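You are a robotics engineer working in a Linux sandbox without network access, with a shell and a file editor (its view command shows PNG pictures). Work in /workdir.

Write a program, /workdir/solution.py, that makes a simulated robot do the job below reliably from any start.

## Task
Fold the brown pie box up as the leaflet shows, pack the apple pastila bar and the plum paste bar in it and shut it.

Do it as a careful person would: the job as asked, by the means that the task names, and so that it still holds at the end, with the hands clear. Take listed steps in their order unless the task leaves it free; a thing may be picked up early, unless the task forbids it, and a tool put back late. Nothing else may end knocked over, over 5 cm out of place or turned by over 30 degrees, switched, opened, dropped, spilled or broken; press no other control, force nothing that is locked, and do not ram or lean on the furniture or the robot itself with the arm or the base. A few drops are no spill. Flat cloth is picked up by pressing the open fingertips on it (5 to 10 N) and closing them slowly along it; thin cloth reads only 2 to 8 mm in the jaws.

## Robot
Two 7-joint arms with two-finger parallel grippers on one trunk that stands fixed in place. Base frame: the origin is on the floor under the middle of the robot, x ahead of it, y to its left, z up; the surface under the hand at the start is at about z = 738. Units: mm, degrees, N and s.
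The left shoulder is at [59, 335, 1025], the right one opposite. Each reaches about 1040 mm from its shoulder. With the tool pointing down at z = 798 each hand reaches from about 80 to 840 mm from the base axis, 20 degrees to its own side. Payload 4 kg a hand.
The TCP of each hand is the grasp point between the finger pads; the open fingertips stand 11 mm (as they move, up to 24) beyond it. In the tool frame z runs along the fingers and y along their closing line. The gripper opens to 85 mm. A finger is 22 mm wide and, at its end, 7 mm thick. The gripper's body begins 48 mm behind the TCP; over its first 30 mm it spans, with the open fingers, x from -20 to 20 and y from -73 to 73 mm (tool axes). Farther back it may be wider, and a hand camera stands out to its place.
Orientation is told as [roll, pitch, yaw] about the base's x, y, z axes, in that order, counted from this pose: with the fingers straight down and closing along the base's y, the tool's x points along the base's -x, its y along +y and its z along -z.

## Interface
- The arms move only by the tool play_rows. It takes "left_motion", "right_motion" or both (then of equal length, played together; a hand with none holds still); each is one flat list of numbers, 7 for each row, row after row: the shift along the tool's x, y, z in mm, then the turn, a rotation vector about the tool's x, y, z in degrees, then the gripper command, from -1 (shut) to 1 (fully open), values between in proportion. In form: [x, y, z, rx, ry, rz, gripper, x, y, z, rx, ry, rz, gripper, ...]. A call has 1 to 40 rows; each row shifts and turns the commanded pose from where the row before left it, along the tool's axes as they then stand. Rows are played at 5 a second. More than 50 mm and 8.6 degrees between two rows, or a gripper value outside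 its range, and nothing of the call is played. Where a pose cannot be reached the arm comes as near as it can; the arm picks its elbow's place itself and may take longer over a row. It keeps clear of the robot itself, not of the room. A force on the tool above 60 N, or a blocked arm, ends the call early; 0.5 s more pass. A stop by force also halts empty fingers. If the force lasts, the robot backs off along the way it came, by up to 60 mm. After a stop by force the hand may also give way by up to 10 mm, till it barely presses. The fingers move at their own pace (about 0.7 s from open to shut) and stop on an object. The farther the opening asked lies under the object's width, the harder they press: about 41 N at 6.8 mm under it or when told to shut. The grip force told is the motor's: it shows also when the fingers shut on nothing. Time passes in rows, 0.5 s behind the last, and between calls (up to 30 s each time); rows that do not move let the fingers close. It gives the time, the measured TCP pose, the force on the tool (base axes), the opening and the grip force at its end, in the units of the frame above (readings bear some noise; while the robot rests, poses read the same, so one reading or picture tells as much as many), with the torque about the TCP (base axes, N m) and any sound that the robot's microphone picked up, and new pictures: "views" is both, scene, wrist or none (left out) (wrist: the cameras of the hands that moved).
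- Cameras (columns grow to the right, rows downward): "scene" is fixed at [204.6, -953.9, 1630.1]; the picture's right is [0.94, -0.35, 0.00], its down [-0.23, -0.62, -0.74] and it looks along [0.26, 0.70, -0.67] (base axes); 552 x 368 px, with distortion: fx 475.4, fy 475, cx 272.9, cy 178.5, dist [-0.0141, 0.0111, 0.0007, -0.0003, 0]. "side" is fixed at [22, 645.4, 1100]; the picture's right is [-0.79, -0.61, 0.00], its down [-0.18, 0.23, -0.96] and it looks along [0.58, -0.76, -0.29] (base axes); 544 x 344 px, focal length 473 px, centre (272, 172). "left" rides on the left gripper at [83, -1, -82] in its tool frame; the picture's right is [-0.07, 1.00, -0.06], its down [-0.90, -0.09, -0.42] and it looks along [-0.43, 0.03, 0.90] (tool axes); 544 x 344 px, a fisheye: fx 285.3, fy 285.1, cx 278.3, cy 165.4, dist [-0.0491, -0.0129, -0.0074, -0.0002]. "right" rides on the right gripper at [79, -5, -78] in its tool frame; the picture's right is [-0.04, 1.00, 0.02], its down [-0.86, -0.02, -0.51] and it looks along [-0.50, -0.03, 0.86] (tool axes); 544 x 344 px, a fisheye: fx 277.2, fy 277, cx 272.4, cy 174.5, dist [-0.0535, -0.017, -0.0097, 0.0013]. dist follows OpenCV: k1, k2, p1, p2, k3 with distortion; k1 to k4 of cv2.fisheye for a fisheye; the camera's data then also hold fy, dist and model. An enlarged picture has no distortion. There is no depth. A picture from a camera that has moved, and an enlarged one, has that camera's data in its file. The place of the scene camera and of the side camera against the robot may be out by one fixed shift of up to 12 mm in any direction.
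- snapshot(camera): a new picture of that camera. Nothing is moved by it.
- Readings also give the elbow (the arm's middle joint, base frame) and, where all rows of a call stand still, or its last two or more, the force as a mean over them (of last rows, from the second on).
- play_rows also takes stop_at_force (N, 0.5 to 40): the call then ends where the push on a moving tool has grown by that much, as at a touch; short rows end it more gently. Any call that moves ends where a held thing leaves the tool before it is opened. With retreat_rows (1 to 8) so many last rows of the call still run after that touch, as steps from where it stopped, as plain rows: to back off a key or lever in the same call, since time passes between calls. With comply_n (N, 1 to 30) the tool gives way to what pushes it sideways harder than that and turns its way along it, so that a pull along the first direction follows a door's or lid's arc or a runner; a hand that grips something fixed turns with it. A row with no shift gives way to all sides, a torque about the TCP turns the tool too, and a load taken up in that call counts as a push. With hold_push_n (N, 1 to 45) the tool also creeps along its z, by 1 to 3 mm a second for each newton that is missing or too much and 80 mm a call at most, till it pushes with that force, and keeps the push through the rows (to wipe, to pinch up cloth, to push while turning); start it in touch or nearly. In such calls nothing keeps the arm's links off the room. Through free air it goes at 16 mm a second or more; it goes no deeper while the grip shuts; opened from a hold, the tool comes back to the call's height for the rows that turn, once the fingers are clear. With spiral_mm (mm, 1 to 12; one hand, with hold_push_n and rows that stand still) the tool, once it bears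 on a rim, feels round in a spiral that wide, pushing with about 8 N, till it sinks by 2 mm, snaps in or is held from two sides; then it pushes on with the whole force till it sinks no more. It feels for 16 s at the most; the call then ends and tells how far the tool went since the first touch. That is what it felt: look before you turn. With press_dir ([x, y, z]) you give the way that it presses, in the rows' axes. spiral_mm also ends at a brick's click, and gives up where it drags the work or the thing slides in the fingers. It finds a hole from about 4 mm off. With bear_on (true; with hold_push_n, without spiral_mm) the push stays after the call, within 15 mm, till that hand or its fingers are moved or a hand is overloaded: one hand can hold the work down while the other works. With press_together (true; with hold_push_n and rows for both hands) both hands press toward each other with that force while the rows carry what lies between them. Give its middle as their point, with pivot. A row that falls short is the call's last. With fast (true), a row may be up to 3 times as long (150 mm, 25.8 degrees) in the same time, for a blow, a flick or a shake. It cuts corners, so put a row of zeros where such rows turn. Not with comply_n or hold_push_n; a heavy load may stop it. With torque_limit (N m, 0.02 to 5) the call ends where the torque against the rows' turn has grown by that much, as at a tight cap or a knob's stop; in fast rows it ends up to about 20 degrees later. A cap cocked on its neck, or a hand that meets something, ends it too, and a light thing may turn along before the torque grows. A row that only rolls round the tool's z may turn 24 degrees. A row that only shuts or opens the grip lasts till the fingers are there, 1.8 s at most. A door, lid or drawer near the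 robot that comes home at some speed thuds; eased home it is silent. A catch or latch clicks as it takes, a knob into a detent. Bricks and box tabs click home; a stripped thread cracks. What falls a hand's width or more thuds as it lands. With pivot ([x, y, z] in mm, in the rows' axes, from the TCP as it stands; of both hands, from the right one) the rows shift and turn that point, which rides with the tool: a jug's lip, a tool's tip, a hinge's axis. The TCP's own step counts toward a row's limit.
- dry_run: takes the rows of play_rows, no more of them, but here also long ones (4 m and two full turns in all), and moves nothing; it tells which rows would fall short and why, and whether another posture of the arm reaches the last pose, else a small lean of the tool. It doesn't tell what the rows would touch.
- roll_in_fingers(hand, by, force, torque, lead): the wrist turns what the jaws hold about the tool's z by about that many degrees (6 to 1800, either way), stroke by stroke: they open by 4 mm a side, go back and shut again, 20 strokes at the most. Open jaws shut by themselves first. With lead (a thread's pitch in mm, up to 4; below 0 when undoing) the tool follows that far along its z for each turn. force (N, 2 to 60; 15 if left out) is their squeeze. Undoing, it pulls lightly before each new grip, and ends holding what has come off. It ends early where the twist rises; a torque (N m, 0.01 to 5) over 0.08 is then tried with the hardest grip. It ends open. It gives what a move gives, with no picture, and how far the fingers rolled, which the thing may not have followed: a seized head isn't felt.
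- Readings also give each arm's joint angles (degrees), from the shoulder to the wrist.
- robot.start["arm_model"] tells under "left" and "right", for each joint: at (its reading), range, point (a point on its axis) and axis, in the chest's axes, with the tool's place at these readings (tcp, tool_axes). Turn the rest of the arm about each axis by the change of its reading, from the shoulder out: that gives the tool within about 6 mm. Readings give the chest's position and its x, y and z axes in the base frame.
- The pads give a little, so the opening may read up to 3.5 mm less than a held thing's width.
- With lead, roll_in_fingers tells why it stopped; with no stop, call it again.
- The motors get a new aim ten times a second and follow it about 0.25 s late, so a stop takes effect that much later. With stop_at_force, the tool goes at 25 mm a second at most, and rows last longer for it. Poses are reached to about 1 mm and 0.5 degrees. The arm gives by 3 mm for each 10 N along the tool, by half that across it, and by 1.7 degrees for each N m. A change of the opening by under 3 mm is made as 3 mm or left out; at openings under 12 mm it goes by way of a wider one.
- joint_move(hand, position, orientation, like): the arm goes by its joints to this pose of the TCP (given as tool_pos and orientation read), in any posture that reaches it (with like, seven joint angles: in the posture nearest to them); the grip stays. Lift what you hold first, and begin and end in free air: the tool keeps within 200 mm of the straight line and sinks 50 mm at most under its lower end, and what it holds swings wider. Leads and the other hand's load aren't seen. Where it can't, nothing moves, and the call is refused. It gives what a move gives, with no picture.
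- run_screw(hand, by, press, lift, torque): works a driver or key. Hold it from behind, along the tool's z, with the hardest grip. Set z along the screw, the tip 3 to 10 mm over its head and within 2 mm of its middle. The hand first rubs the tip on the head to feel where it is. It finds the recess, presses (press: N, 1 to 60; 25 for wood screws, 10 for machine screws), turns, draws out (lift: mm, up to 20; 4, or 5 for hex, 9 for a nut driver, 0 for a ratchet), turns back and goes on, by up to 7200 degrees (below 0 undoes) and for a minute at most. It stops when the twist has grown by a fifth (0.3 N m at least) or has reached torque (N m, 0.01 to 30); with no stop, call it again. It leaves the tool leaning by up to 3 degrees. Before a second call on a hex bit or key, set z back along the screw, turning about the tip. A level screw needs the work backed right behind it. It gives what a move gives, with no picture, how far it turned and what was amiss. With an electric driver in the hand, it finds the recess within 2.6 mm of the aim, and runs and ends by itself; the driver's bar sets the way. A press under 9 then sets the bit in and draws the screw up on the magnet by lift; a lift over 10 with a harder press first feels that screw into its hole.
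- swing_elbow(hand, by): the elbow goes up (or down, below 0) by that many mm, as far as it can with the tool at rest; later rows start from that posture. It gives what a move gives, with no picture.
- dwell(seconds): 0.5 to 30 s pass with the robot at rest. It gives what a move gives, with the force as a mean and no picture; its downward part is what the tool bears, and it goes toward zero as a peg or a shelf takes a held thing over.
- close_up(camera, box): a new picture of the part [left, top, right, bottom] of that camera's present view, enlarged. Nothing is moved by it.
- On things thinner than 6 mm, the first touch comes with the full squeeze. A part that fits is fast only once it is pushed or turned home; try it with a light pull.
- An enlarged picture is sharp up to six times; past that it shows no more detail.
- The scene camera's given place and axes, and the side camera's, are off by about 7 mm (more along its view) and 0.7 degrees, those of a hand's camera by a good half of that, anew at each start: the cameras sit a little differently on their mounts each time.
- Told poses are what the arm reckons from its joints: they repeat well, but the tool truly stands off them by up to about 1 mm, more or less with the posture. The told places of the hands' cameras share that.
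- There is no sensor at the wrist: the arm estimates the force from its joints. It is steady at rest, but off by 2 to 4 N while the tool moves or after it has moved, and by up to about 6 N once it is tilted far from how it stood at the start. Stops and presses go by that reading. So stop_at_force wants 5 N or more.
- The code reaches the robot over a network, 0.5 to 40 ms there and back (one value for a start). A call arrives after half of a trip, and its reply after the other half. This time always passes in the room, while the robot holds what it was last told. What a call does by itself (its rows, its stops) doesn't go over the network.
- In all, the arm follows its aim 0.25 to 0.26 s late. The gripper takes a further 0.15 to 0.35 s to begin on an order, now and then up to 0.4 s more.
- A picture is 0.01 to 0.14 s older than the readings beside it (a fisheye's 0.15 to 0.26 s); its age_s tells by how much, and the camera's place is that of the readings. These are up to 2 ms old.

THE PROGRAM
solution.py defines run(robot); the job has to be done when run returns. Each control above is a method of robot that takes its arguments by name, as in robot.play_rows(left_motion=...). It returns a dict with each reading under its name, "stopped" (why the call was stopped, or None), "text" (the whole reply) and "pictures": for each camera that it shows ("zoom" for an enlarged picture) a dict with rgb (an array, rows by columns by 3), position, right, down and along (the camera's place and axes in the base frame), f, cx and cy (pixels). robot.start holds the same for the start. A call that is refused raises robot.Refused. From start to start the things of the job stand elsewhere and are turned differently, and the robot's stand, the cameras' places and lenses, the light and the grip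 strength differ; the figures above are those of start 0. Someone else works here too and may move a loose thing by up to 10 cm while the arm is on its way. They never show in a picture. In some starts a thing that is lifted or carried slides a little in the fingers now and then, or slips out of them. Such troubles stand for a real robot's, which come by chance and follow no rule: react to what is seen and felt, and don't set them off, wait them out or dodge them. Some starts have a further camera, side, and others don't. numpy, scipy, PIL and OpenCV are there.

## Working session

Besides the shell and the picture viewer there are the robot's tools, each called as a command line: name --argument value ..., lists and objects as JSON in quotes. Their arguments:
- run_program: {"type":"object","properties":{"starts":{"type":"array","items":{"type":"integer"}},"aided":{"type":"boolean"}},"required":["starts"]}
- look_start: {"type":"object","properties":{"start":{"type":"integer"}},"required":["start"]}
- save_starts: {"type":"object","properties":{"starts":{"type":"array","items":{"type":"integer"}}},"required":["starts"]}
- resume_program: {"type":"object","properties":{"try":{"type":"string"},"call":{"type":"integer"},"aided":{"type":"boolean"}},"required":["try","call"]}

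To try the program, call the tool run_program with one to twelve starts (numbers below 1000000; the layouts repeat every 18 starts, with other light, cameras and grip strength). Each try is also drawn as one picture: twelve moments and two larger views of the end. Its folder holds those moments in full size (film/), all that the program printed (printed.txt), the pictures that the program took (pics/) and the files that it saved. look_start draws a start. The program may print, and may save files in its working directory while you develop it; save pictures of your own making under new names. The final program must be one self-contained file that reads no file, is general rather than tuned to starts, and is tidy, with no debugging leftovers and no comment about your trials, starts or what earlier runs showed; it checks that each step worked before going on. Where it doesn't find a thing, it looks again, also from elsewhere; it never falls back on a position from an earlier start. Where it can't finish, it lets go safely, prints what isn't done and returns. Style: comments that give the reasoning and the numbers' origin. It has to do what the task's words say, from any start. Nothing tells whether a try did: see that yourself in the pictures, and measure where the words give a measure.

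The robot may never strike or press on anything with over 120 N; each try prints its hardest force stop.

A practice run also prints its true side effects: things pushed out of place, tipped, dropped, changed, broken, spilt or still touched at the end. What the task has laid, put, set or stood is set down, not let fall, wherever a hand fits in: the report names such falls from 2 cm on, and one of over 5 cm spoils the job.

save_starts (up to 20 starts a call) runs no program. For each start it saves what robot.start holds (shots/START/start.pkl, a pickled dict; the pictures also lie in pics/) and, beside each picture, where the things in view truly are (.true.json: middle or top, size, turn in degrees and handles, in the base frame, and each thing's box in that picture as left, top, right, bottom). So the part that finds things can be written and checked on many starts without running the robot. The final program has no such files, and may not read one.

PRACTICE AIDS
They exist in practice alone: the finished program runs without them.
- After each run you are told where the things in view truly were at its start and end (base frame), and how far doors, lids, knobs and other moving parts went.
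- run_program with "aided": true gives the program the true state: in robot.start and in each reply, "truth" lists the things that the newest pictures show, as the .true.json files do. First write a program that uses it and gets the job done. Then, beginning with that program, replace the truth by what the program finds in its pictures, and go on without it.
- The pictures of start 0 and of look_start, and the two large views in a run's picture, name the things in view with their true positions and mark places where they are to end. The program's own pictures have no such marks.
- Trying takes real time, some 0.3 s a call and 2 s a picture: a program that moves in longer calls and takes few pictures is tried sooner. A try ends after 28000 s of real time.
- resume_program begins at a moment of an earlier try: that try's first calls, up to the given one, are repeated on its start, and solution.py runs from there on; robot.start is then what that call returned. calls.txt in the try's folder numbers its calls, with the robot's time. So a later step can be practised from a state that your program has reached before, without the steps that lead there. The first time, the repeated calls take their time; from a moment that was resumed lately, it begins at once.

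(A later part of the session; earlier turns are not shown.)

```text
truly, at the start (base frame, mm): brown pie box middle [539.0, -218.0, 738.0], turned 171.0 degrees; apple pastila bar middle [565.0, 52.0, 756.0], turned -23.0 degrees; brown pie box inside top [539.0, -220.0, 739.0], turned 171.0 degrees; plum paste bar middle [605.0, 100.0, 756.0], turned -28.0 degrees; brown pie box right side middle [442.0, -203.0, 738.0], turned to -0.0 degrees (shut 90.0, open 0.0); brown pie box right back ear middle [427.0, -302.0, 738.0], turned to 0.0 degrees (shut 90.0, open 0.0); brown pie box back wall middle [524.0, -317.0, 738.0], turned to -0.0 degrees (shut 90.0, open 0.0); brown pie box right front ear middle [458.0, -105.0, 738.0], turned to -0.0 degrees (shut 90.0, open 0.0); brown pie box front wall middle [555.0, -119.0, 738.0], turned to -0.0 degrees (shut 90.0, open 0.0); brown pie box left side middle [636.0, -233.0, 738.0], turned to -0.0 degrees (shut 90.0, open 0.0); brown pie box left back ear middle [621.0, -332.0, 738.0], turned to 0.0 degrees (shut 90.0, open 0.0); brown pie box right lid wing middle [422.0, -401.0, 738.0], turned to 0.0 degrees (shut 90.0, open 0.0); brown pie box lid middle [509.0, -411.0, 738.0], turned to 0.0 degrees (shut 90.0, open 0.0); pie box leaflet middle [753.0, -323.0, 869.0], turned -103.0 degrees; brown pie box wall top middle [559.0, -91.0, 738.0], turned to -0.0 degrees (shut 90.0, open 0.0); sweets board middle [578.0, 77.0, 742.0], turned -121.0 degrees
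truly, at the end (base frame, mm): brown pie box middle [506.0, -168.0, 738.0], turned 168.0 degrees; apple pastila bar middle [516.0, -131.0, 750.0], turned -11.0 degrees; brown pie box inside top [506.0, -170.0, 739.0], turned 168.0 degrees; plum paste bar middle [502.0, -192.0, 750.0], turned -12.0 degrees; orange t-shirt middle [509.0, -710.0, 768.0], its own corners (two of the hem, then the upper outer ends) [[505.0, -789.0, 738.0], [504.0, -717.0, 738.0], [612.0, -671.0, 737.0], [427.0, -756.0, 737.0]], the middle of its top edge [540.0, -629.0, 741.0], 21% lying open; brown pie box back wall middle [491.0, -242.0, 764.0], turned to 88.1 degrees (shut 90.0, open 0.0); brown pie box right back ear middle [449.0, -229.0, 764.0], turned to 89.5 degrees (shut 90.0, open 0.0); brown pie box left back ear middle [535.0, -248.0, 764.0], turned to 89.5 degrees (shut 90.0, open 0.0); brown pie box lid middle [505.0, -175.0, 788.0], turned to 92.9 degrees (shut 90.0, open 0.0); pie box leaflet middle [753.0, -323.0, 869.0], turned -103.0 degrees; brown pie box right lid wing middle [441.0, -159.0, 768.0], turned to 94.5 degrees (shut 90.0, open 0.0); brown pie box left lid wing middle [571.0, -186.0, 768.0], turned to 93.8 degrees (shut 90.0, open 0.0); brown pie box right side middle [435.0, -154.0, 764.0], turned to 89.4 degrees (shut 90.0, open 0.0); brown pie box left side middle [578.0, -183.0, 764.0], turned to 89.4 degrees (shut 90.0, open 0.0); sweets board middle [578.0, 77.0, 742.0], turned -121.0 degrees
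truly, parts that move: brown pie box right side turns from 90 (shut) to 0 (open) degrees: -0 at the start, -0 to 161.3 on the way, 89.4 at the end; brown pie box right back ear turns from 90 (shut) to 0 (open) degrees: 0 at the start, -78.9 to 150.3 on the way, 89.5 at the end; brown pie box back wall turns from 90 (shut) to 0 (open) degrees: -0 at the start, -1.6 to 90.5 on the way, 88.1 at the end; brown pie box right front ear turns from 90 (shut) to 0 (open) degrees: -0 at the start, -78.9 to 149.4 on the way, 89.6 at the end; brown pie box front wall turns from 90 (shut) to 0 (open) degrees: -0 at the start, -0 to 90.5 on the way, 89.4 at the end; brown pie box left side turns from 90 (shut) to 0 (open) degrees: -0 at the start, -0 to 160.7 on the way, 89.4 at the end; brown pie box left back ear turns from 90 (shut) to 0 (open) degrees: 0 at the start, -77 to 150.1 on the way, 89.5 at the end; brown pie box right lid wing turns from 90 (shut) to 0 (open) degrees: 0 at the start, -0.6 to 172 on the way, 94.5 at the end
gap -0.3; WLH[145 150 51]; @[511 -233 -11]; ns87 fs86 nfe-40 ffe-37 nbe-39 fbe-36; nfe87 ffe88 nbe87 fbe87; fw31 wt12 iw23; nfe90 fw90 wt58 iw121; fs89 wt92 iw89; @[507 -175 -11]; bw34 nw56 fwg56 flap54; bw2 nw95 fwg94; bw42 lid5; bw88 lid93 flap87; DONE

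start 53: the program ran to its end; ended at 727 s after 232 calls; force stops 0; side effects: none; picture: runs/071_start53/film.png
truly, at the start (base frame, mm): brown pie box middle [511.0, -104.0, 745.0], turned 155.0 degrees; apple pastila bar middle [585.0, 302.0, 763.0], turned 95.0 degrees; brown pie box inside top [511.0, -106.0, 747.0], turned 155.0 degrees; plum paste bar middle [529.0, 240.0, 763.0], turned 95.0 degrees; brown pie box left side middle [612.0, -150.0, 745.0], turned to -0.0 degrees (shut 90.0, open 0.0); brown pie box front wall middle [555.0, -8.0, 745.0], turned to -0.0 degrees (shut 90.0, open 0.0); brown pie box back wall middle [467.0, -201.0, 745.0], turned to -0.0 degrees (shut 90.0, open 0.0); brown pie box right side middle [411.0, -58.0, 745.0], turned to -0.0 degrees (shut 90.0, open 0.0); brown pie box left front ear middle [655.0, -55.0, 745.0], turned to -0.0 degrees (shut 90.0, open 0.0); brown pie box left back ear middle [569.0, -244.0, 745.0], turned to 0.0 degrees (shut 90.0, open 0.0); sweets board middle [556.0, 271.0, 750.0], turned -162.0 degrees; brown pie box wall top middle [569.0, 21.0, 745.0], turned to -0.0 degrees (shut 90.0, open 0.0); brown pie box right front ear middle [455.0, 37.0, 745.0], turned to -0.0 degrees (shut 90.0, open 0.0); brown pie box right back ear middle [368.0, -152.0, 745.0], turned to 0.0 degrees (shut 90.0, open 0.0); brown pie box inner wall middle [582.0, 50.0, 745.0], turned to -0.0 degrees (shut 90.0, open 0.0); pie box leaflet middle [808.0, -87.0, 877.0], turned -89.0 degrees
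truly, at the end (base frame, mm): brown pie box middle [562.0, -30.0, 745.0], turned 164.0 degrees; apple pastila bar middle [574.0, 5.0, 757.0], turned 164.0 degrees; brown pie box inside top [562.0, -32.0, 747.0], turned 164.0 degrees; plum paste bar middle [558.0, -52.0, 757.0], turned 164.0 degrees; sweets board middle [556.0, 271.0, 750.0], turned -162.0 degrees; orange t-shirt middle [642.0, -574.0, 776.0], its own corners (two of the hem, then the upper outer ends) [[654.0, -652.0, 745.0], [639.0, -581.0, 745.0], [736.0, -516.0, 745.0], [571.0, -636.0, 745.0]], the middle of its top edge [657.0, -489.0, 749.0], 21% lying open; brown pie box right front ear middle [533.0, 54.0, 774.0], turned to 89.6 degrees (shut 90.0, open 0.0); brown pie box wall top middle [582.0, 41.0, 802.0], turned to 92.4 degrees (shut 90.0, open 0.0); brown pie box front wall middle [583.0, 44.0, 774.0], turned to 89.5 degrees (shut 90.0, open 0.0)
truly, parts that move: brown pie box left side turns from 90 (shut) to 0 (open) degrees: -0 at the start, -0 to 161.3 on the way, 89.8 at the end; brown pie box front wall turns from 90 (shut) to 0 (open) degrees: -0 at the start, -1.7 to 90.4 on the way, 89.5 at the end; brown pie box back wall turns from 90 (shut) to 0 (open) degrees: -0 at the start, -1.9 to 90.4 on the way, 87.9 at the end; brown pie box right side turns from 90 (shut) to 0 (open) degrees: -0 at the start, -0 to 161.7 on the way, 89.8 at the end; brown pie box left front ear turns from 90 (shut) to 0 (open) degrees: -0 at the start, -78.7 to 149.8 on the way, 89.6 at the end; brown pie box left back ear turns from 90 (shut) to 0 (open) degrees: 0 at the start, -78.6 to 149.4 on the way, 89.7 at the end; brown pie box wall top turns from 90 (shut) to 0 (open) degrees: -0 at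 the start, -0.2 to 95 on the way, 92.4 at the end; brown pie box right front ear turns from 90 (shut) to 0 (open) degrees: -0 at the start, -78.9 to 149.4 on the way, 89.6 at the end
gap -3.1; WLH[162 154 57]; @[523 -146 -13]; ns88 fs87 nfe-40 ffe-38 nbe-40 fbe-38; nfe87 ffe87 nbe87 fbe87; fw31 wt25 iw11; fw90 wt70 iw110; wt95 iw86; @[560 -37 -16]; bw35 nw56 fwg56 flap54; bw0 nw94 fwg94; bw41 lid6; bw88 lid94 flap86; DONE
```

```bash
cd /workdir && ls && wc -l src/*.py && awk 'length>100' src/*.py | wc -l && cat dev/build.py && cat src/a_base.py
```

```text
dev
pics
runs
shots
solution.py
src
start0
tmp
  270 src/a_base.py
  452 src/b_vision.py
  810 src/c_job.py
 1532 total
0
import sys,glob
s=''.join(open(f).read() for f in sorted(glob.glob('/workdir/src/*.py')))
for t in sys.argv[1:]: s+='\n'+(open(t).read() if t.endswith('.py') else t+'\n')
open('/workdir/solution.py','w').write(s)
"""Folds the pie box as its leaflet shows, packs the two bars in it and shuts it.

Positions are given in the box's frame unless said otherwise: the origin lies on the table
under the middle of the box's floor, X runs across the blank away from the robot, Y along it
toward the front wall (the robot's left), and Z up. Units are mm, degrees, N and s.

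The card springs back: a crease held at an angle a for a few seconds stays at about
0.64 (a - 11). Whatever has to stand square by itself is therefore folded to 150 or more.
"""
import re

import cv2
import numpy as np
from scipy import ndimage
from scipy.optimize import least_squares
from scipy.spatial.transform import Rotation

HANDS = ("left", "right")
SIGN = {"left": 1, "right": -1}
SHOULDER = {hand: np.array([59.0, 335.0 * SIGN[hand], 1025.0]) for hand in HANDS}
WRIST = 309  # from the TCP back to the wrist's centre, by the arm model
DOWN = np.diag([-1.0, 1.0, -1.0])  # the tool's axes at orientation [0, 0, 0]


class Unfinished(Exception):
    """A step could not be done; the text says why."""


# ---------------------------------------------------------------------------- geometry

def vec(*values):
    return np.array(values, float)


def sin(degrees):
    return np.sin(np.radians(degrees))


def cos(degrees):
    return np.cos(np.radians(degrees))


def turn(axis, degrees):
    return Rotation.from_rotvec(np.radians(degrees) * np.asarray(axis, float)).as_matrix()


def about_x(degrees):
    return turn((1, 0, 0), degrees)


def about_z(degrees):
    return turn((0, 0, 1), degrees)


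def steps(first, last, count):
    """Even steps that leave out the first value and end on the last."""
    return np.linspace(first, last, count + 1)[1:]


def tool(yaw, lean_x=0, lean_y=0):
    """Axes of a tool that points down, its body leaning toward +X and +Y by these angles.

    At yaw 90 and 270 the jaws close along X, with the camera on the -Y and the +Y side;
    at yaw 180 they close along Y, with the camera on the +X side.
    """
    return turn((-lean_y, lean_x, 0), 1) @ about_z(yaw) @ DOWN


def tip_reach(opening):
    """How far the fingertips stand beyond the TCP: they swing on links 57.5 mm long."""
    return np.sqrt(57.5 ** 2 - (opening / 2 - 5.5) ** 2) - 33


def tip(point, axes, opening, offset=(0, 0)):
    """The waypoint (TCP, axes, opening) that brings a spot of the fingertips to a point.

    The spot lies at `offset` along the tool's x and y from the middle between the tips.
    """
    return vec(*point) - axes @ vec(*offset, tip_reach(opening)), axes, opening


class Frame:
    """A place on the table: an origin in the base frame and a turn about the vertical."""

    def __init__(self, x=0.0, y=0.0, z=0.0, yaw=0.0):
        self.origin, self.yaw, self.axes = vec(x, y, z), float(yaw), about_z(yaw)

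    def to_base(self, points):
        return np.asarray(points, float) @ self.axes.T + self.origin

    def from_base(self, points):
        return (np.asarray(points, float) - self.origin) @ self.axes

    def moved(self, x=0.0, y=0.0, yaw=0.0, z=0.0):
        """This frame shifted along its own axes and then turned."""
        return Frame(*self.to_base((x, y, z)), self.yaw + yaw)

    def near(self, other, distance, angle):
        return (np.linalg.norm(self.origin - other.origin) < distance
                and abs(self.yaw - other.yaw) < angle)


# ---------------------------------------------------------------------------- the arms

class Arms:
    """Plays waypoints given in `frame`, and keeps track of the poses last commanded."""

    def __init__(self, robot):
        self.robot, self.reply, self.frame = robot, robot.start, Frame()
        self.aim = {hand: self._read(hand) for hand in HANDS}
        self.opening = {hand: min(85.0, self.width(hand)) for hand in HANDS}
        self.bearing = set()  # the hands that hold the card down
        self.heard = ""

    def _read(self, hand):
        angles = self.reply[hand + "_orientation"]
        return (vec(*self.reply[hand + "_tool_pos"]),
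                Rotation.from_euler("xyz", angles, degrees=True).as_matrix() @ DOWN)

    def _local(self, hand, pose):
        return self.frame.from_base(pose[0]), self.frame.axes.T @ pose[1], self.opening[hand]

    def commanded(self, hand):
        return self._local(hand, self.aim[hand])

    def measured(self, hand):
        return self._local(hand, self._read(hand))

    def shifted(self, hand, shift=(0, 0, 0), opening=None):
        position, axes, now = self.commanded(hand)
        return position + vec(*shift), axes, now if opening is None else opening

    def tip_at(self, hand, offset=(0, 0)):
        position, axes, _ = self.measured(hand)
        return position + axes @ vec(*offset, tip_reach(self.width(hand)))

    def width(self, hand):
        return self.reply[hand + "_gripper_width"]

    def has_card(self, hand):
        return 1.2 < self.width(hand) < 6  # it is 3 mm thick, and the pads give a little

    def grip(self, hand):
        return self.reply[hand + "_grip_force"]

    def force(self, hand):
        return self.frame.axes.T @ vec(*self.reply[hand + "_force"])

    def play(self, paths, **options):
        """Plays one row for each waypoint; says whether the rows ran to their end."""
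        count = max(map(len, paths.values()))
        paths = {hand: path + path[-1:] * (count - len(path)) for hand, path in paths.items()}
        done = 0
        while done < count:
            motions = {}
            for hand, path in paths.items():
                rows = []
                for position, axes, opening in path[done:done + 40]:
                    before, was = self.aim[hand]
                    self.aim[hand] = self.frame.to_base(position), self.frame.axes @ axes
                    self.opening[hand] = opening
                    rotation = Rotation.from_matrix(was.T @ self.aim[hand][1])
                    rows += [*(was.T @ (self.aim[hand][0] - before)),
                             *rotation.as_rotvec(degrees=True), opening / 42.5 - 1]
                motions[hand + "_motion"] = [float(value) for value in rows]
            self.reply = self.robot.play_rows(**motions, **options)
            text = self.reply["text"]
            self.heard += " ".join(re.findall(r"heard: (.*)", text))
            fell_short = re.search(r".*(out of reach|short by|would meet).*", text)
            if self.reply["stopped"] or fell_short:
                # The robot then commands the poses at which the hands stand.
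                self.aim = {hand: self._read(hand) for hand in HANDS}
            if fell_short:
                raise Unfinished("an arm can't take a pose: " + fell_short[0])
            if not self.reply["stopped"]:
                done += 40
            elif "held thing left" in text:
                # Card that slides between the pads sets this off too. The steps judge their
                # grips by the jaws' readings, so the rows go on.
                done += max(1, int(re.search(r"stopped in row (\d+)", text)[1]) - 1)
            else:
                return False
        return True

    def route(self, hand, waypoints, step, twist=8):
        """Rows along straight lines through the waypoints, `step` mm and `twist` degrees apart."""
        path, (start, was, _) = [], self.commanded(hand)
        for position, axes, opening in waypoints:
            rotation = Rotation.from_matrix(was.T @ axes).as_rotvec(degrees=True)
            count = np.ceil(max(1, np.linalg.norm(position - start) / step,
                                np.linalg.norm(rotation) / twist))
            path += [(start + (position - start) * k, was @ turn(rotation, k), opening)
                     for k in steps(0, 1, int(count))]
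            start, was = position, axes
        return path

    def follow(self, paths, **options):
        if not self.play(paths, **options):
            raise Unfinished("a hand was stopped: " + str(self.reply["stopped"]))

    def stroke(self, hand, *waypoints, step=6, rest=0, **options):
        """A move in touch with something, with `rest` still rows at its end."""
        path = self.route(hand, waypoints, step)
        self.follow({hand: path + path[-1:] * rest}, **options)

    def move(self, hand, *waypoints, step=35, **options):
        """A move that ends in free air.

        Where the hand comes to rest is then taken for the commanded pose, which cancels the
        arm's sag and whatever a press has crept.
        """
        self.stroke(hand, *waypoints, step=step, rest=2, **options)
        self.aim[hand] = self._read(hand)

    def jaws(self, hand, opening):
        """Sets the jaws and gives the width at which they stop."""
        self.follow({hand: [self.shifted(hand, opening=opening)] * 4})
        return self.width(hand)

    def unwind(self, hand, waypoint):
        """Goes by the joints to a posture with the elbow up and the wrist's roll in mid range."""
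        position, axes = self.frame.to_base(waypoint[0]), self.frame.axes @ waypoint[1]
        angles = Rotation.from_matrix(axes @ DOWN).as_euler("xyz", degrees=True)
        out = position - SHOULDER[hand]
        bearing = np.degrees(np.arctan2(out[1], out[0]))
        roll = (angles[2] - bearing) % 360 - 180
        like = vec(-SIGN[hand] * bearing, 45, 0, 70, 0, 60, -SIGN[hand] * roll)
        self.reply = self.robot.joint_move(hand=hand, position=position.tolist(),
                                           orientation=angles.tolist(), like=like.tolist())
        self.aim[hand] = self._read(hand)

    def within_reach(self, hand, waypoint):
        """The waypoint, drawn level toward the shoulder till the arm is short of full stretch."""
        position, axes, opening = waypoint
        out = position - WRIST * axes[:, 2] - self.frame.from_base(SHOULDER[hand])
        spare = np.sqrt(690 ** 2 - out[2] ** 2) / np.hypot(*out[:2])  # the links add up to 735
        return position - vec(*out[:2], 0) * max(0, 1 - spare), axes, opening

    def lower(self, hand, waypoint, force=7):
        """A slow move that ends at a touch; says whether it met nothing."""
        return self.play({hand: self.route(hand, [waypoint], 2)}, stop_at_force=force)

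    def feel(self, hand, depth):
        """Lowers the hand till it touches, and gives the height of its fingertips there."""
        if self.lower(hand, self.shifted(hand, (0, 0, -depth))):
            raise Unfinished("the table isn't where the pictures show it")
        # A stop gives way a little, so the tips are laid on again before the height is read.
        self.stroke(hand, self.shifted(hand, (0, 0, -3)), step=1.5, rest=2)
        return self.tip_at(hand)[2]

    def press(self, hand, force, rows, **options):
        """Pushes straight down, giving way sideways so that the bending arm drags nothing."""
        waypoint = self.commanded(hand)
        self.follow({hand: [waypoint] * rows}, hold_push_n=force, comply_n=2,
                    press_dir=(-waypoint[1][2]).tolist(), **options)

    def hold(self, hand, spot, axes):
        """Pins the card to the table. With 40 N the table's friction bears 12 N sideways."""
        self.move(hand, tip((*spot, 75), axes, 0))
        self.stroke(hand, tip((*spot, 14), axes, 0), tip((*spot, 9), axes, 0), step=25)
        # The arm counts as blocked where its shoulder bears about 30 N m.
        lever = np.linalg.norm((self.aim[hand][0] - SHOULDER[hand])[:2]) / 1000
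        self.press(hand, min(40, 25.5 / lever), 16, bear_on=True)
        self.bearing.add(hand)

    def release(self, hand, lift=75):
        """Eases a push off before lifting, so that the card isn't flicked away."""
        self.bearing.discard(hand)
        self.press(hand, 1, 14)
        self.move(hand, self.shifted(hand, (0, 0, 6)), self.shifted(hand, (0, 0, lift)))
```

```bash
cd /workdir && cat src/b_vision.py
```

```text
# ---------------------------------------------------------------------------- pictures

class View:
    """A picture of a hand's camera. `mount` corrects the camera's told place and axes."""

    def __init__(self, picture, hand, mount):
        self.hand, self.mount = hand, mount
        self.lens = {key: picture[key] for key in ("f", "fy", "cx", "cy", "dist")}
        self.told = vec(*picture["position"]), vec(picture["right"], picture["down"],
                                                    picture["along"]).T
        self.lab = cv2.cvtColor(picture["rgb"].astype(np.float32) / 255, cv2.COLOR_RGB2Lab)

    def pose(self):
        position, axes = self.told
        return position + axes @ self.mount[:3], axes @ turn(self.mount[3:], 1)

    def project(self, points):
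        """Pixels of points of the base frame, by OpenCV's fisheye model."""
        position, axes = self.pose()
        x, y, z = np.moveaxis((points - position) @ axes, -1, 0)
        radius = np.hypot(x, y) + 1e-9
        angle = np.arctan2(radius, z)
        scale = angle * np.polyval([*self.lens["dist"][::-1], 1], angle ** 2) / radius
        scale = np.where(angle < 1.0, scale, 1e3)  # the picture is black from about 1 rad on
        return np.stack([self.lens["cx"] + self.lens["f"] * x * scale,
                         self.lens["cy"] + self.lens["fy"] * y * scale], -1)

    def colours(self, points):
        """Lab colours at a two-dimensional array of points; NaN outside the picture."""
        pixels = self.project(points).astype(np.float32)
        return cv2.remap(self.lab, pixels[..., 0], pixels[..., 1], cv2.INTER_LINEAR,
                         borderValue=(np.nan,) * 3)


class Plan:
    """A level grid in the base frame, onto which pictures are laid as if seen from above."""

    def __init__(self, middle, half, z, cell):
        self.corner, self.cell, self.z = vec(*middle[:2]) - half, cell, z
        rows, columns = np.mgrid[:int(2 * half[0] / cell), :int(2 * half[1] / cell)]
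        self.points = np.dstack([self.corner[0] + rows * cell, self.corner[1] + columns * cell,
                                 np.full(rows.shape, z)])
        self.shape = rows.shape

    def cells(self, points):
        return (np.asarray(points)[..., :2] - self.corner) / self.cell


# Light and shadow change the lightness more than the hue, so it counts for less.
LAB_WEIGHT = np.float32([0.5, 1, 1])


def chroma(lab):
    """Lab's a and b as they would be in good light: shade scales them as it does L + 16."""
    return lab[..., 1:] * 96 / (lab[..., :1] + 16)


class Lines:
    """Points along straight lines of a model: cut edges, and creases, which show dark.

    A line is (is_crease, x0, y0, x1, y1, z), with a second z if it slopes; each is cut into
    `counts` pieces.
    """

    def __init__(self, lines, counts=None, spacing=7):
        lines = np.array(lines, float)
        starts = lines[:, [1, 2, 5]]
        runs = lines[:, [3, 4, -1]] - starts
        lengths = np.linalg.norm(runs, axis=1)
        self.counts = np.ceil(lengths / spacing).astype(int) if counts is None else counts
        line = np.repeat(np.arange(len(lines)), self.counts)
        part = np.concatenate([(np.arange(count) + 0.5) / count for count in self.counts])
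        self.points = starts[line] + runs[line] * part[:, None]
        self.along = (runs / lengths[:, None])[line]
        self.across = np.cross((0, 0, 1), self.along)
        self.crease = lines[line, 0] > 0


def search(view, plan, models, yaws, keep):
    """The likeliest (model index, frame) pairs, by how well the edges' directions agree."""
    image = cv2.GaussianBlur(view.colours(plan.points) * LAB_WEIGHT, (0, 0), 0.6)
    slope = np.nan_to_num(np.gradient(image, axis=0) + 1j * np.gradient(image, axis=1))
    # Squaring makes a slope's sign irrelevant; the divisor lets faint edges count like bold ones.
    field = (slope ** 2).sum(2) / ((abs(slope) ** 2).sum(2) + 0.7 ** 2)
    field = ndimage.gaussian_filter(field, 1)
    spectrum = np.fft.fft2(field)
    found = []
    for index, model in enumerate(models):
        lines = Lines(model, spacing=plan.cell)
        for yaw in yaws:
            cells = np.round(lines.points @ about_z(yaw).T / plan.cell).astype(int)
            across = lines.across @ about_z(yaw).T
            pattern = np.zeros(plan.shape, complex)
            pattern[cells[:, 0], cells[:, 1]] = (across[:, 0] + 1j * across[:, 1]) ** 2
            scores = np.fft.ifft2(spectrum * np.fft.fft2(pattern).conj()).real / len(cells)
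            best = np.unravel_index(scores.argmax(), plan.shape)
            found.append((scores[best], index, (*plan.points[best][:2], yaw)))
    return [entry[1:] for entry in sorted(found, reverse=True)[:keep]]


def measure(view, frame, lines, span):
    """Looks up to `span` mm to either side of each model point for its edge or crease.

    Gives the offsets across the lines, and how distinct each find is (NaN where out of view).
    """
    offsets = np.arange(-span - 6, span + 6.1, 0.5)
    spots = lines.points[:, None] + lines.across[:, None] * offsets[:, None]
    profile = np.mean([view.colours(frame.to_base(spots + lines.along[:, None] * shift))
                       for shift in np.linspace(-3, 3, 5)], 0) * LAB_WEIGHT
    edge = np.linalg.norm(ndimage.gaussian_filter1d(profile, 2, axis=1, order=1), axis=2) * 5
    dark = ndimage.gaussian_filter1d(profile[..., 0], 4.5, axis=1, order=2, truncate=5) * 90
    response = np.where(lines.crease[:, None], dark, edge)[:, 11:-11]
    seen = np.isfinite(profile).all((1, 2))
    response[~seen] = 0
    best = response[:, 1:-1].argmax(1) + 1
    before, peak, after = (response[np.arange(len(best)), best + k] for k in (-1, 0, 1))
    between = (after - before) / np.maximum(2 * (2 * peak - before - after), 1e-6)
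    distinct = np.where((peak >= before) & (peak >= after), np.maximum(peak, 0), 0)
    return offsets[best + 11] + 0.5 * np.clip(between, -1, 1), np.where(seen, distinct, np.nan)


def fit(views, model, frame, sizes=(), spans=(7, 4, 2.5), calibrate=False):
    """Fits a model's place and sizes, and if asked the cameras' mounts, to pictures.

    Gives the frame, the sizes and the share of the visible model points that were found.
    """
    hands = sorted({view.hand for view in views}) if calibrate else []
    mounts = [next(view.mount for view in views if view.hand == hand) for hand in hands]
    values = np.r_[frame.origin[:2], frame.yaw, sizes, np.ravel(mounts)]
    counts, split = Lines(model(*sizes)).counts, 3 + len(sizes)

    def unpack(values):
        for mount, new in zip(mounts, values[split:].reshape(-1, 6)):
            mount[:] = new
        return (Frame(*values[:2], frame.origin[2], values[2]),
                Lines(model(*values[3:split]), counts))

    for span in spans:
        place, lines = unpack(values)
        finds, hits = [], []
        for view in views:
            offset, distinct = measure(view, place, lines, span)
            hits.append(((abs(offset) < 1.2) & (distinct > 1))[np.isfinite(distinct)])
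            use = distinct > 0.7
            spots = (lines.points + lines.across * offset[:, None])[use]
            pixels, across, along = (view.project(place.to_base(spots + shift))
                                     for shift in (0, lines.across[use], lines.along[use]))
            # The row of this inverse turns a step in pixels into millimetres across the line.
            gauge = np.linalg.inv(np.stack([across - pixels, along - pixels], -1))[:, 0]
            finds.append((view, use, pixels, gauge, np.minimum(distinct[use] / 3, 1) ** 0.5))

        def misses(values):
            place, lines = unpack(values)
            points = place.to_base(lines.points)
            errors = [((view.project(points[use]) - pixels) * gauge).sum(1) * weight
                      for view, use, pixels, gauge, weight in finds]
            # A hand camera is told to sit within about 4 mm and 0.4 degrees of its data.
            prior = values[split:] / np.tile([4, 4, 4, 0.4, 0.4, 0.4], len(mounts))
            return np.concatenate(errors + [prior / 2] * 40)

        values = least_squares(misses, values, loss="cauchy", f_scale=max(0.7, span / 5),
                               x_scale="jac", max_nfev=15).x
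    hits = np.concatenate(hits)
    return unpack(values)[0], values[3:split], hits.sum() / max(len(hits), counts.sum() / 2)


# ---------------------------------------------------------------------------- the box

class Blank:
    """The cut card, 3 mm thick. All its panels follow from the floor's size and the walls' height.

    The offsets are those of the cutting pattern, measured on pictures taken from above.
    """

    def __init__(self, width, length, height):
        self.side, self.front, self.height = width / 2, length / 2, height
        self.lid, self.flap = length - 11, height - 8
        self.wing_crease, self.wing = width / 2 - 4.5, height - 8.5
        self.ear_crease, self.ear = length / 2 - 3.5, 0.4 * width - 1.3
        self.front_end = length / 2 + 2 * height + 4
        self.back_end = -length / 2 - height - self.lid - self.flap

    def footprint(self, margin):
        """Boxes (half width, least Y, greatest Y) that cover the flat blank."""
        hinge = -self.front - self.height
        boxes = [(self.side - 4, self.back_end, self.front_end + 3),
                 (self.side + self.height, hinge - 4, self.ear_crease + self.ear),
                 (self.wing_crease + self.wing, hinge - self.lid + 15, hinge)]
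        return [(half + margin, low - margin, high + margin) for half, low, high in boxes]

    def lines(self, *parts):
        """The edges and creases of those parts that still lie flat, on the card's upper face."""
        x, y, h, ear = self.side, self.front, self.height, self.ear_crease
        wing, rim, hinge = self.wing_crease, self.wing_crease + self.wing, -y - h
        end = hinge - self.lid
        half = {
            "front": [(0, 0, self.front_end, 18, self.front_end),
                      (0, 30, self.front_end + 3, 52, self.front_end + 3),  # a tab
                      (0, x - 4, y + 2 * h, x - 4, y + h + 12)],
            "sides": [(0, x + 6, ear + self.ear, x + h - 14, ear + self.ear),
                      (0, x + h - 2, y + 28, x + h - 2, y + 2),
                      (0, x + h, y - 8, x + h, 8 - y),
                      (0, x + h - 2, -y - 2, x + h - 2, -y - 28),
                      (1, x, y - 8, x, 8 - y),
                      (1, x + 6, ear, x + h - 5, ear), (1, x + h - 5, -ear, x + 6, -ear),
                      (1, x - 8, -y, 0, -y)],
            "lid": [(1, x - 10, hinge, 0, hinge), (1, x - 14, end, 0, end),
                    (1, wing, hinge - 14, wing, end + 14),
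                    (0, rim, hinge - 62, rim, end + 28),
                    (0, x - 24, self.back_end, 0, self.back_end)],
        }
        return mirrored([(*line, 3) for part in parts for line in half[part]])

    def rim(self):
        """The upper edges of the folded tray: side walls, back ears and the doubled front wall."""
        x, y, ear = self.side, self.front, self.ear_crease
        half = [(x, y - 12, x, 8 - y), (x - 5, -ear, x - 33, -ear - 1),
                (0, y + 0.5, x - 8, y + 0.5), (0, y - 8.5, x - 8, y - 8.5)]
        return mirrored([(0, *line, self.height + 1.5) for line in half])


def mirrored(lines):
    return lines + [(crease, -x1, y1, -x0, y0, z) for crease, x0, y0, x1, y1, z in lines]


def blank_lines(*sizes):
    return Blank(*sizes).lines("front", "sides", "lid")


def find_blank(view, table):
    """The frame, sizes and share of points found of the flat blank that fits a picture best."""
    plan = Plan(view.pose()[0], (480, 640), table + 3, 4)
    sizes = [(width, length, 53) for width in (141, 155, 169) for length in (136, 148, 160, 172)]
    # The blank lies with its front wall toward the robot's left, give or take.
    guesses = search(view, plan, [blank_lines(*size) for size in sizes], range(-75, 76, 3), 4)
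    return max((fit([view], blank_lines, Frame(x, y, table, yaw), sizes[index], (12, 8, 5, 3))
                for index, (x, y, yaw) in guesses), key=lambda result: result[2])


def find_cut_edge(view, points):
    """Which row of a grid of points runs along a cut edge: its flutes show as dashes."""
    lightness = view.colours(points)[..., 0]
    ripple = (ndimage.gaussian_filter1d(lightness, 1, axis=1)
              - ndimage.gaussian_filter1d(lightness, 4, axis=1))
    return np.nan_to_num(np.median(abs(ripple), axis=1)).argmax()


def find_apple(view, points):
    """The middle of the lid's printed apple, 40 mm across, on a grid of points; or None."""
    red = cv2.GaussianBlur(np.nan_to_num(chroma(view.colours(points))[..., 0]), (0, 0), 3)
    card, reddest = np.percentile(red, (50, 98))
    if reddest - card < 15:
        return None
    return points[red > (card + reddest) / 2].mean(0)


# ---------------------------------------------------------------------------- the bars

# Weights for Lab's a and b under which a wrapper, yellow or purple, reads 60 or more.
BARS = {"apple pastila bar": (0.0, 1.1), "plum paste bar": (1.8, -1.2)}
BAR_LENGTH, BAR_WIDTH, BAR_HEIGHT, BAR_ROUNDING = 108, 44, 21, 4.2
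LABEL_LENGTH, LABEL_WIDTH = 78, 33.8


class Bar(Frame):
    """The middle of a bar's upper face, with X along the bar; `up` is that face's normal."""

    def __init__(self, origin, yaw, up=(0, 0, 1), width=BAR_WIDTH):
        super().__init__(*origin, yaw)
        self.up, self.width, self.height = vec(*up), width, BAR_WIDTH + BAR_HEIGHT - width


def label_lines(top, roll=0, pitch=0):
    x, y = LABEL_LENGTH / 2, LABEL_WIDTH / 2
    edges = vec([(6 - x, y, 0), (x - 6, y, 0)], [(x, y - 5, 0), (x, 5 - y, 0)])
    edges = np.r_[edges, -edges] @ turn((roll, pitch, 0), 1).T + (0, 0, top)
    return [(0, x0, y0, x1, y1, z0, z1) for (x0, y0, z0), (x1, y1, z1) in edges]


def find_label(view, hue, table):
    """The Bar with a wrapper of this hue whose label a picture shows, or None."""
    plan = Plan(view.pose()[0], (280, 360), table + 27, 2)
    image = view.colours(plan.points)
    wrapper = np.nan_to_num(np.clip(chroma(image) @ np.float32(hue), 0, 60))
    dimness = np.maximum(np.nanpercentile(image[..., 0], 99.5) - image[..., 0], 0)
    off_white = np.nan_to_num(np.linalg.norm(chroma(image), axis=2) + dimness / 4, nan=60)
    cells = np.moveaxis(np.mgrid[-32:33, -32:33], 0, -1) * plan.cell
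    guesses = []
    for yaw in range(0, 180, 5):
        spots = abs(cells @ about_z(yaw)[:2, :2])
        label = (spots < (LABEL_LENGTH / 2, LABEL_WIDTH / 2)).all(2)
        rim = (spots < (BAR_LENGTH / 2, BAR_WIDTH / 2)).all(2) & ~label
        # A bar shows as a white label with a rim of the wrapper's colour all round it.
        scores = (cv2.filter2D(wrapper, -1, rim / rim.sum() - label / label.sum())
                  - cv2.filter2D(off_white, -1, label / label.sum()) / 2)
        best = np.unravel_index(scores.argmax(), plan.shape)
        guesses.append((scores[best], *plan.points[best][:2], yaw))
    score, x, y, yaw = max(guesses)
    if score < 5:
        return None
    # The label's size in the picture tells how high it lies, and its shape how it is tilted.
    guess = Frame(x, y, table, yaw)
    fits = [fit([view], label_lines, guess, sizes, (3, 2.5, 2, 2))
            for sizes in ((27,), (27, 0, 0), (27, -25, 0), (27, 25, 0))]
    frame, (top, *tilt), share = max(fits[1:], key=lambda result: result[2])
    # A level label is preferred where it fits, since its height comes out truer.
    if fits[0][2] >= (min(share, 0.88) if np.hypot(*tilt) < 12 else share):
        (frame, (top,), share), tilt = fits[0], (0, 0)
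    if share < 0.8 or not 12 < top < 58:
        return None
    return Bar(frame.to_base((0, 0, top)), frame.yaw, frame.axes @ turn((*tilt, 0), 1)[:, 2])


def find_wrapper(view, hue, table):
    """The Bar of this hue by its outline alone, as when it lies on another face; or None."""
    plan = Plan(view.pose()[0], (280, 360), table + 27, 1)
    colour = np.nan_to_num(chroma(view.colours(plan.points)) @ np.float32(hue))
    wrapper = cv2.blur(colour, (3, 3)) > 54
    blobs = ndimage.label(ndimage.binary_dilation(wrapper, iterations=8))[0] * wrapper
    ways = vec(cos(np.arange(0, 360, 15)), sin(np.arange(0, 360, 15)))
    block = np.mgrid[-0.5:0.5:5j, -0.5:0.5:2j, -0.5:0.5:2j].reshape(3, -1).T
    rounding = BAR_ROUNDING * (view.pose()[1][:, :2] @ ways).T

    def reach(points):
        """How far points reach in the picture, in each of 24 directions."""
        return (view.project(points.reshape(-1, 3)) @ ways).max(0)

    def misses(values, width, outline):
        bar = Bar(values[:3], values[3], width=width)
        core = block * (vec(BAR_LENGTH, bar.width, bar.height) - 2 * BAR_ROUNDING)
        return reach(bar.to_base(core - (0, 0, bar.height / 2))[:, None] + rounding) - outline

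    fits = []
    for blob in np.flatnonzero(abs(np.bincount(blobs.ravel()) - 5000) < 3800):  # areas in mm2
        points = plan.points[blobs == blob]
        along = np.linalg.eigh(np.cov(points[:, :2].T))[1][:, 1]
        guess = *points.mean(0), np.degrees(np.arctan2(along[1], along[0]))
        for width in BAR_WIDTH, BAR_HEIGHT:
            result = least_squares(misses, guess, args=(width, reach(points)))
            bar = Bar(result.x[:3], result.x[3], width=width)
            if -12 < bar.origin[2] - bar.height - table < 30:
                fits.append((np.sqrt(np.mean(result.fun ** 2)), bar))
    pixels, bar = min(fits, key=lambda entry: entry[0], default=(0, None))
    return bar if pixels < 1.2 else None


# ---------------------------------------------------------------------------- the table

def inside(points, boxes):
    """Which points lie in one of the boxes (half width, least Y, greatest Y) about the Y axis."""
    x, y = points[..., 0], points[..., 1]
    return np.any([(abs(x) <= half) & (y >= low) & (y <= high) for half, low, high in boxes], 0)


class Table:
    """How far each spot of the table is from its edge and from everything but the blank."""

    def __init__(self, views, frame, blank):
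        self.plan = Plan(frame.origin, (450, 600), frame.origin[2], 2)
        spots = frame.from_base(self.plan.points)
        own = inside(spots, blank.footprint(4))
        around = inside(spots, blank.footprint(30)) & ~own
        # Fingers and shadows move from view to view, so a spot has to look plain in one only.
        plain = own.copy()
        for view in views:
            image = view.colours(self.plan.points)
            usual = np.nanmedian(image[around], 0)
            # The median wipes out the planks' seams and keeps the outlines of things.
            image = cv2.medianBlur(np.nan_to_num(image), 5)
            smooth = cv2.GaussianBlur(image * LAB_WEIGHT, (0, 0), 1)
            slope = np.sqrt(sum(np.gradient(smooth, axis=k) ** 2 for k in (0, 1)).sum(2))
            plain |= (ndimage.binary_erosion(slope < 0.9, iterations=2)
                      & (image[..., 0] > 0.55 * usual[0])
                      & (np.linalg.norm(image[..., 1:] - usual[1:], axis=2) < 14))
        plain |= ndimage.binary_closing(plain, iterations=3) & inside(spots, blank.footprint(10))
        specks, _ = ndimage.label(~plain)
        plain |= np.bincount(specks.ravel())[specks] < 150  # knots and screws, under 6 cm2
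        # Narrow gaps in an outline must not join the table to what lies beyond it.
        regions, _ = ndimage.label(ndimage.distance_transform_edt(plain) > 27)
        core = regions == regions[tuple(self.plan.cells(frame.origin).astype(int))]
        free = ndimage.distance_transform_edt(~core) <= 30
        self.edge = self._front_edge(free, frame.origin)
        things = ~free & (self.margin(self.plan.points) > 25)
        self.distance = self.plan.cell * (ndimage.distance_transform_edt(~things)
                                          - ndimage.distance_transform_edt(things))

    def _front_edge(self, free, middle):
        """The straight line on the robot's side along which the free surface mostly ends."""
        ends = self.plan.points[1:][free[1:] & ~free[:-1]]
        lines = []
        for yaw in np.arange(-35, 35.1, 0.5):
            frame = Frame(*middle, yaw)
            offsets = frame.from_base(ends)[:, 0]
            counts = np.convolve(np.histogram(offsets, np.arange(-440, -20))[0], np.ones(7), "same")
            lines.append((counts.max(), frame.moved(counts.argmax() - 440)))
        return max(lines, key=lambda line: line[0])[1]

    def margin(self, points):
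        """How far points lie inside the table's front edge."""
        return self.edge.from_base(points)[..., 0]

    def clearance(self, points):
        """How far points lie from the other things on the table."""
        return ndimage.map_coordinates(self.distance, np.moveaxis(self.plan.cells(points), -1, 0),
                                       order=1, mode="nearest")

    def best_place(self, frame, spots, wrists, ideal):
        """The frame near `ideal` that leaves room on the table and keeps the wrists in reach.

        A spot is (X, Y, the room it wants around it, the room it wants to the table's edge);
        a wrist is (hand, X, Y, Z).
        """
        shifts = np.mgrid[-200:201:5, -300:301:5, :1].reshape(3, -1).T
        origins = (frame.origin + shifts)[:, None]
        spots = np.array(spots, float)
        places = []
        for yaw in range(-40, 21, 2):
            points = origins + (spots[:, :3] * (1, 1, 0)) @ about_z(yaw).T
            lack = [spots[:, 2] - self.clearance(points), spots[:, 3] - self.margin(points)]
            for hand, *wrist in wrists:
                # The elbow's range lets the wrist stand 245 to 733 mm from the shoulder.
                span = np.linalg.norm(origins + about_z(yaw) @ wrist - SHOULDER[hand], axis=2)
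                lack += [(span - 695) / 2, (span - 720) * 4, (275 - span) / 2, (255 - span) * 4]
            cost = (sum(np.maximum(part.max(1), 0) ** 2 for part in lack)
                    + ((origins[:, 0, :2] - ideal[:2]) ** 2).sum(1) / 20 ** 2
                    + ((yaw - ideal[2]) / 4) ** 2)
            places.append((cost.min(), Frame(*origins[cost.argmin(), 0], yaw)))
        return min(places, key=lambda place: place[0])[1]

    def way(self, start, goal, spots):
        """Frames from start to goal, turning early, evenly or late: whichever has most room."""
        shift, yaw = goal.origin - start.origin, goal.yaw - start.yaw
        parts = steps(0, 1, 2 + int(np.linalg.norm(shift) / 5 + abs(yaw) / 1.5))
        early, evenly, late = (0, 0.6), (0, 1), (0.4, 1)
        ways = [[Frame(*(start.origin + shift * np.interp(k, shifting, (0, 1))),
                       start.yaw + yaw * np.interp(k, turning, (0, 1))) for k in parts]
                for shifting, turning in ((evenly, evenly), (early, late), (late, early))]
        points = np.array(spots, float)[:, :3] * (1, 1, 0)
        return min(ways, key=lambda way: sum(
            max(0, 15 - self.clearance(frame.to_base(points)).min()) ** 2 for frame in way))


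def rim_spots(boxes, room, margin):
    """Spots every 25 mm or so along the rims of boxes, for Table.best_place."""
    rims = [(0, *ends, 0) for half, low, high in boxes
            for ends in ((0, high, half, high), (half, high, half, low), (half, low, 0, low))]
    points = np.r_[Lines(mirrored(rims), spacing=25).points[:, :2],
                   [line[1:3] for line in mirrored(rims)]]
    hidden = inside(points, [(half - 1, low + 1, high - 1) for half, low, high in boxes])
    return [(*point, room, margin) for point in points[~hidden]]
```

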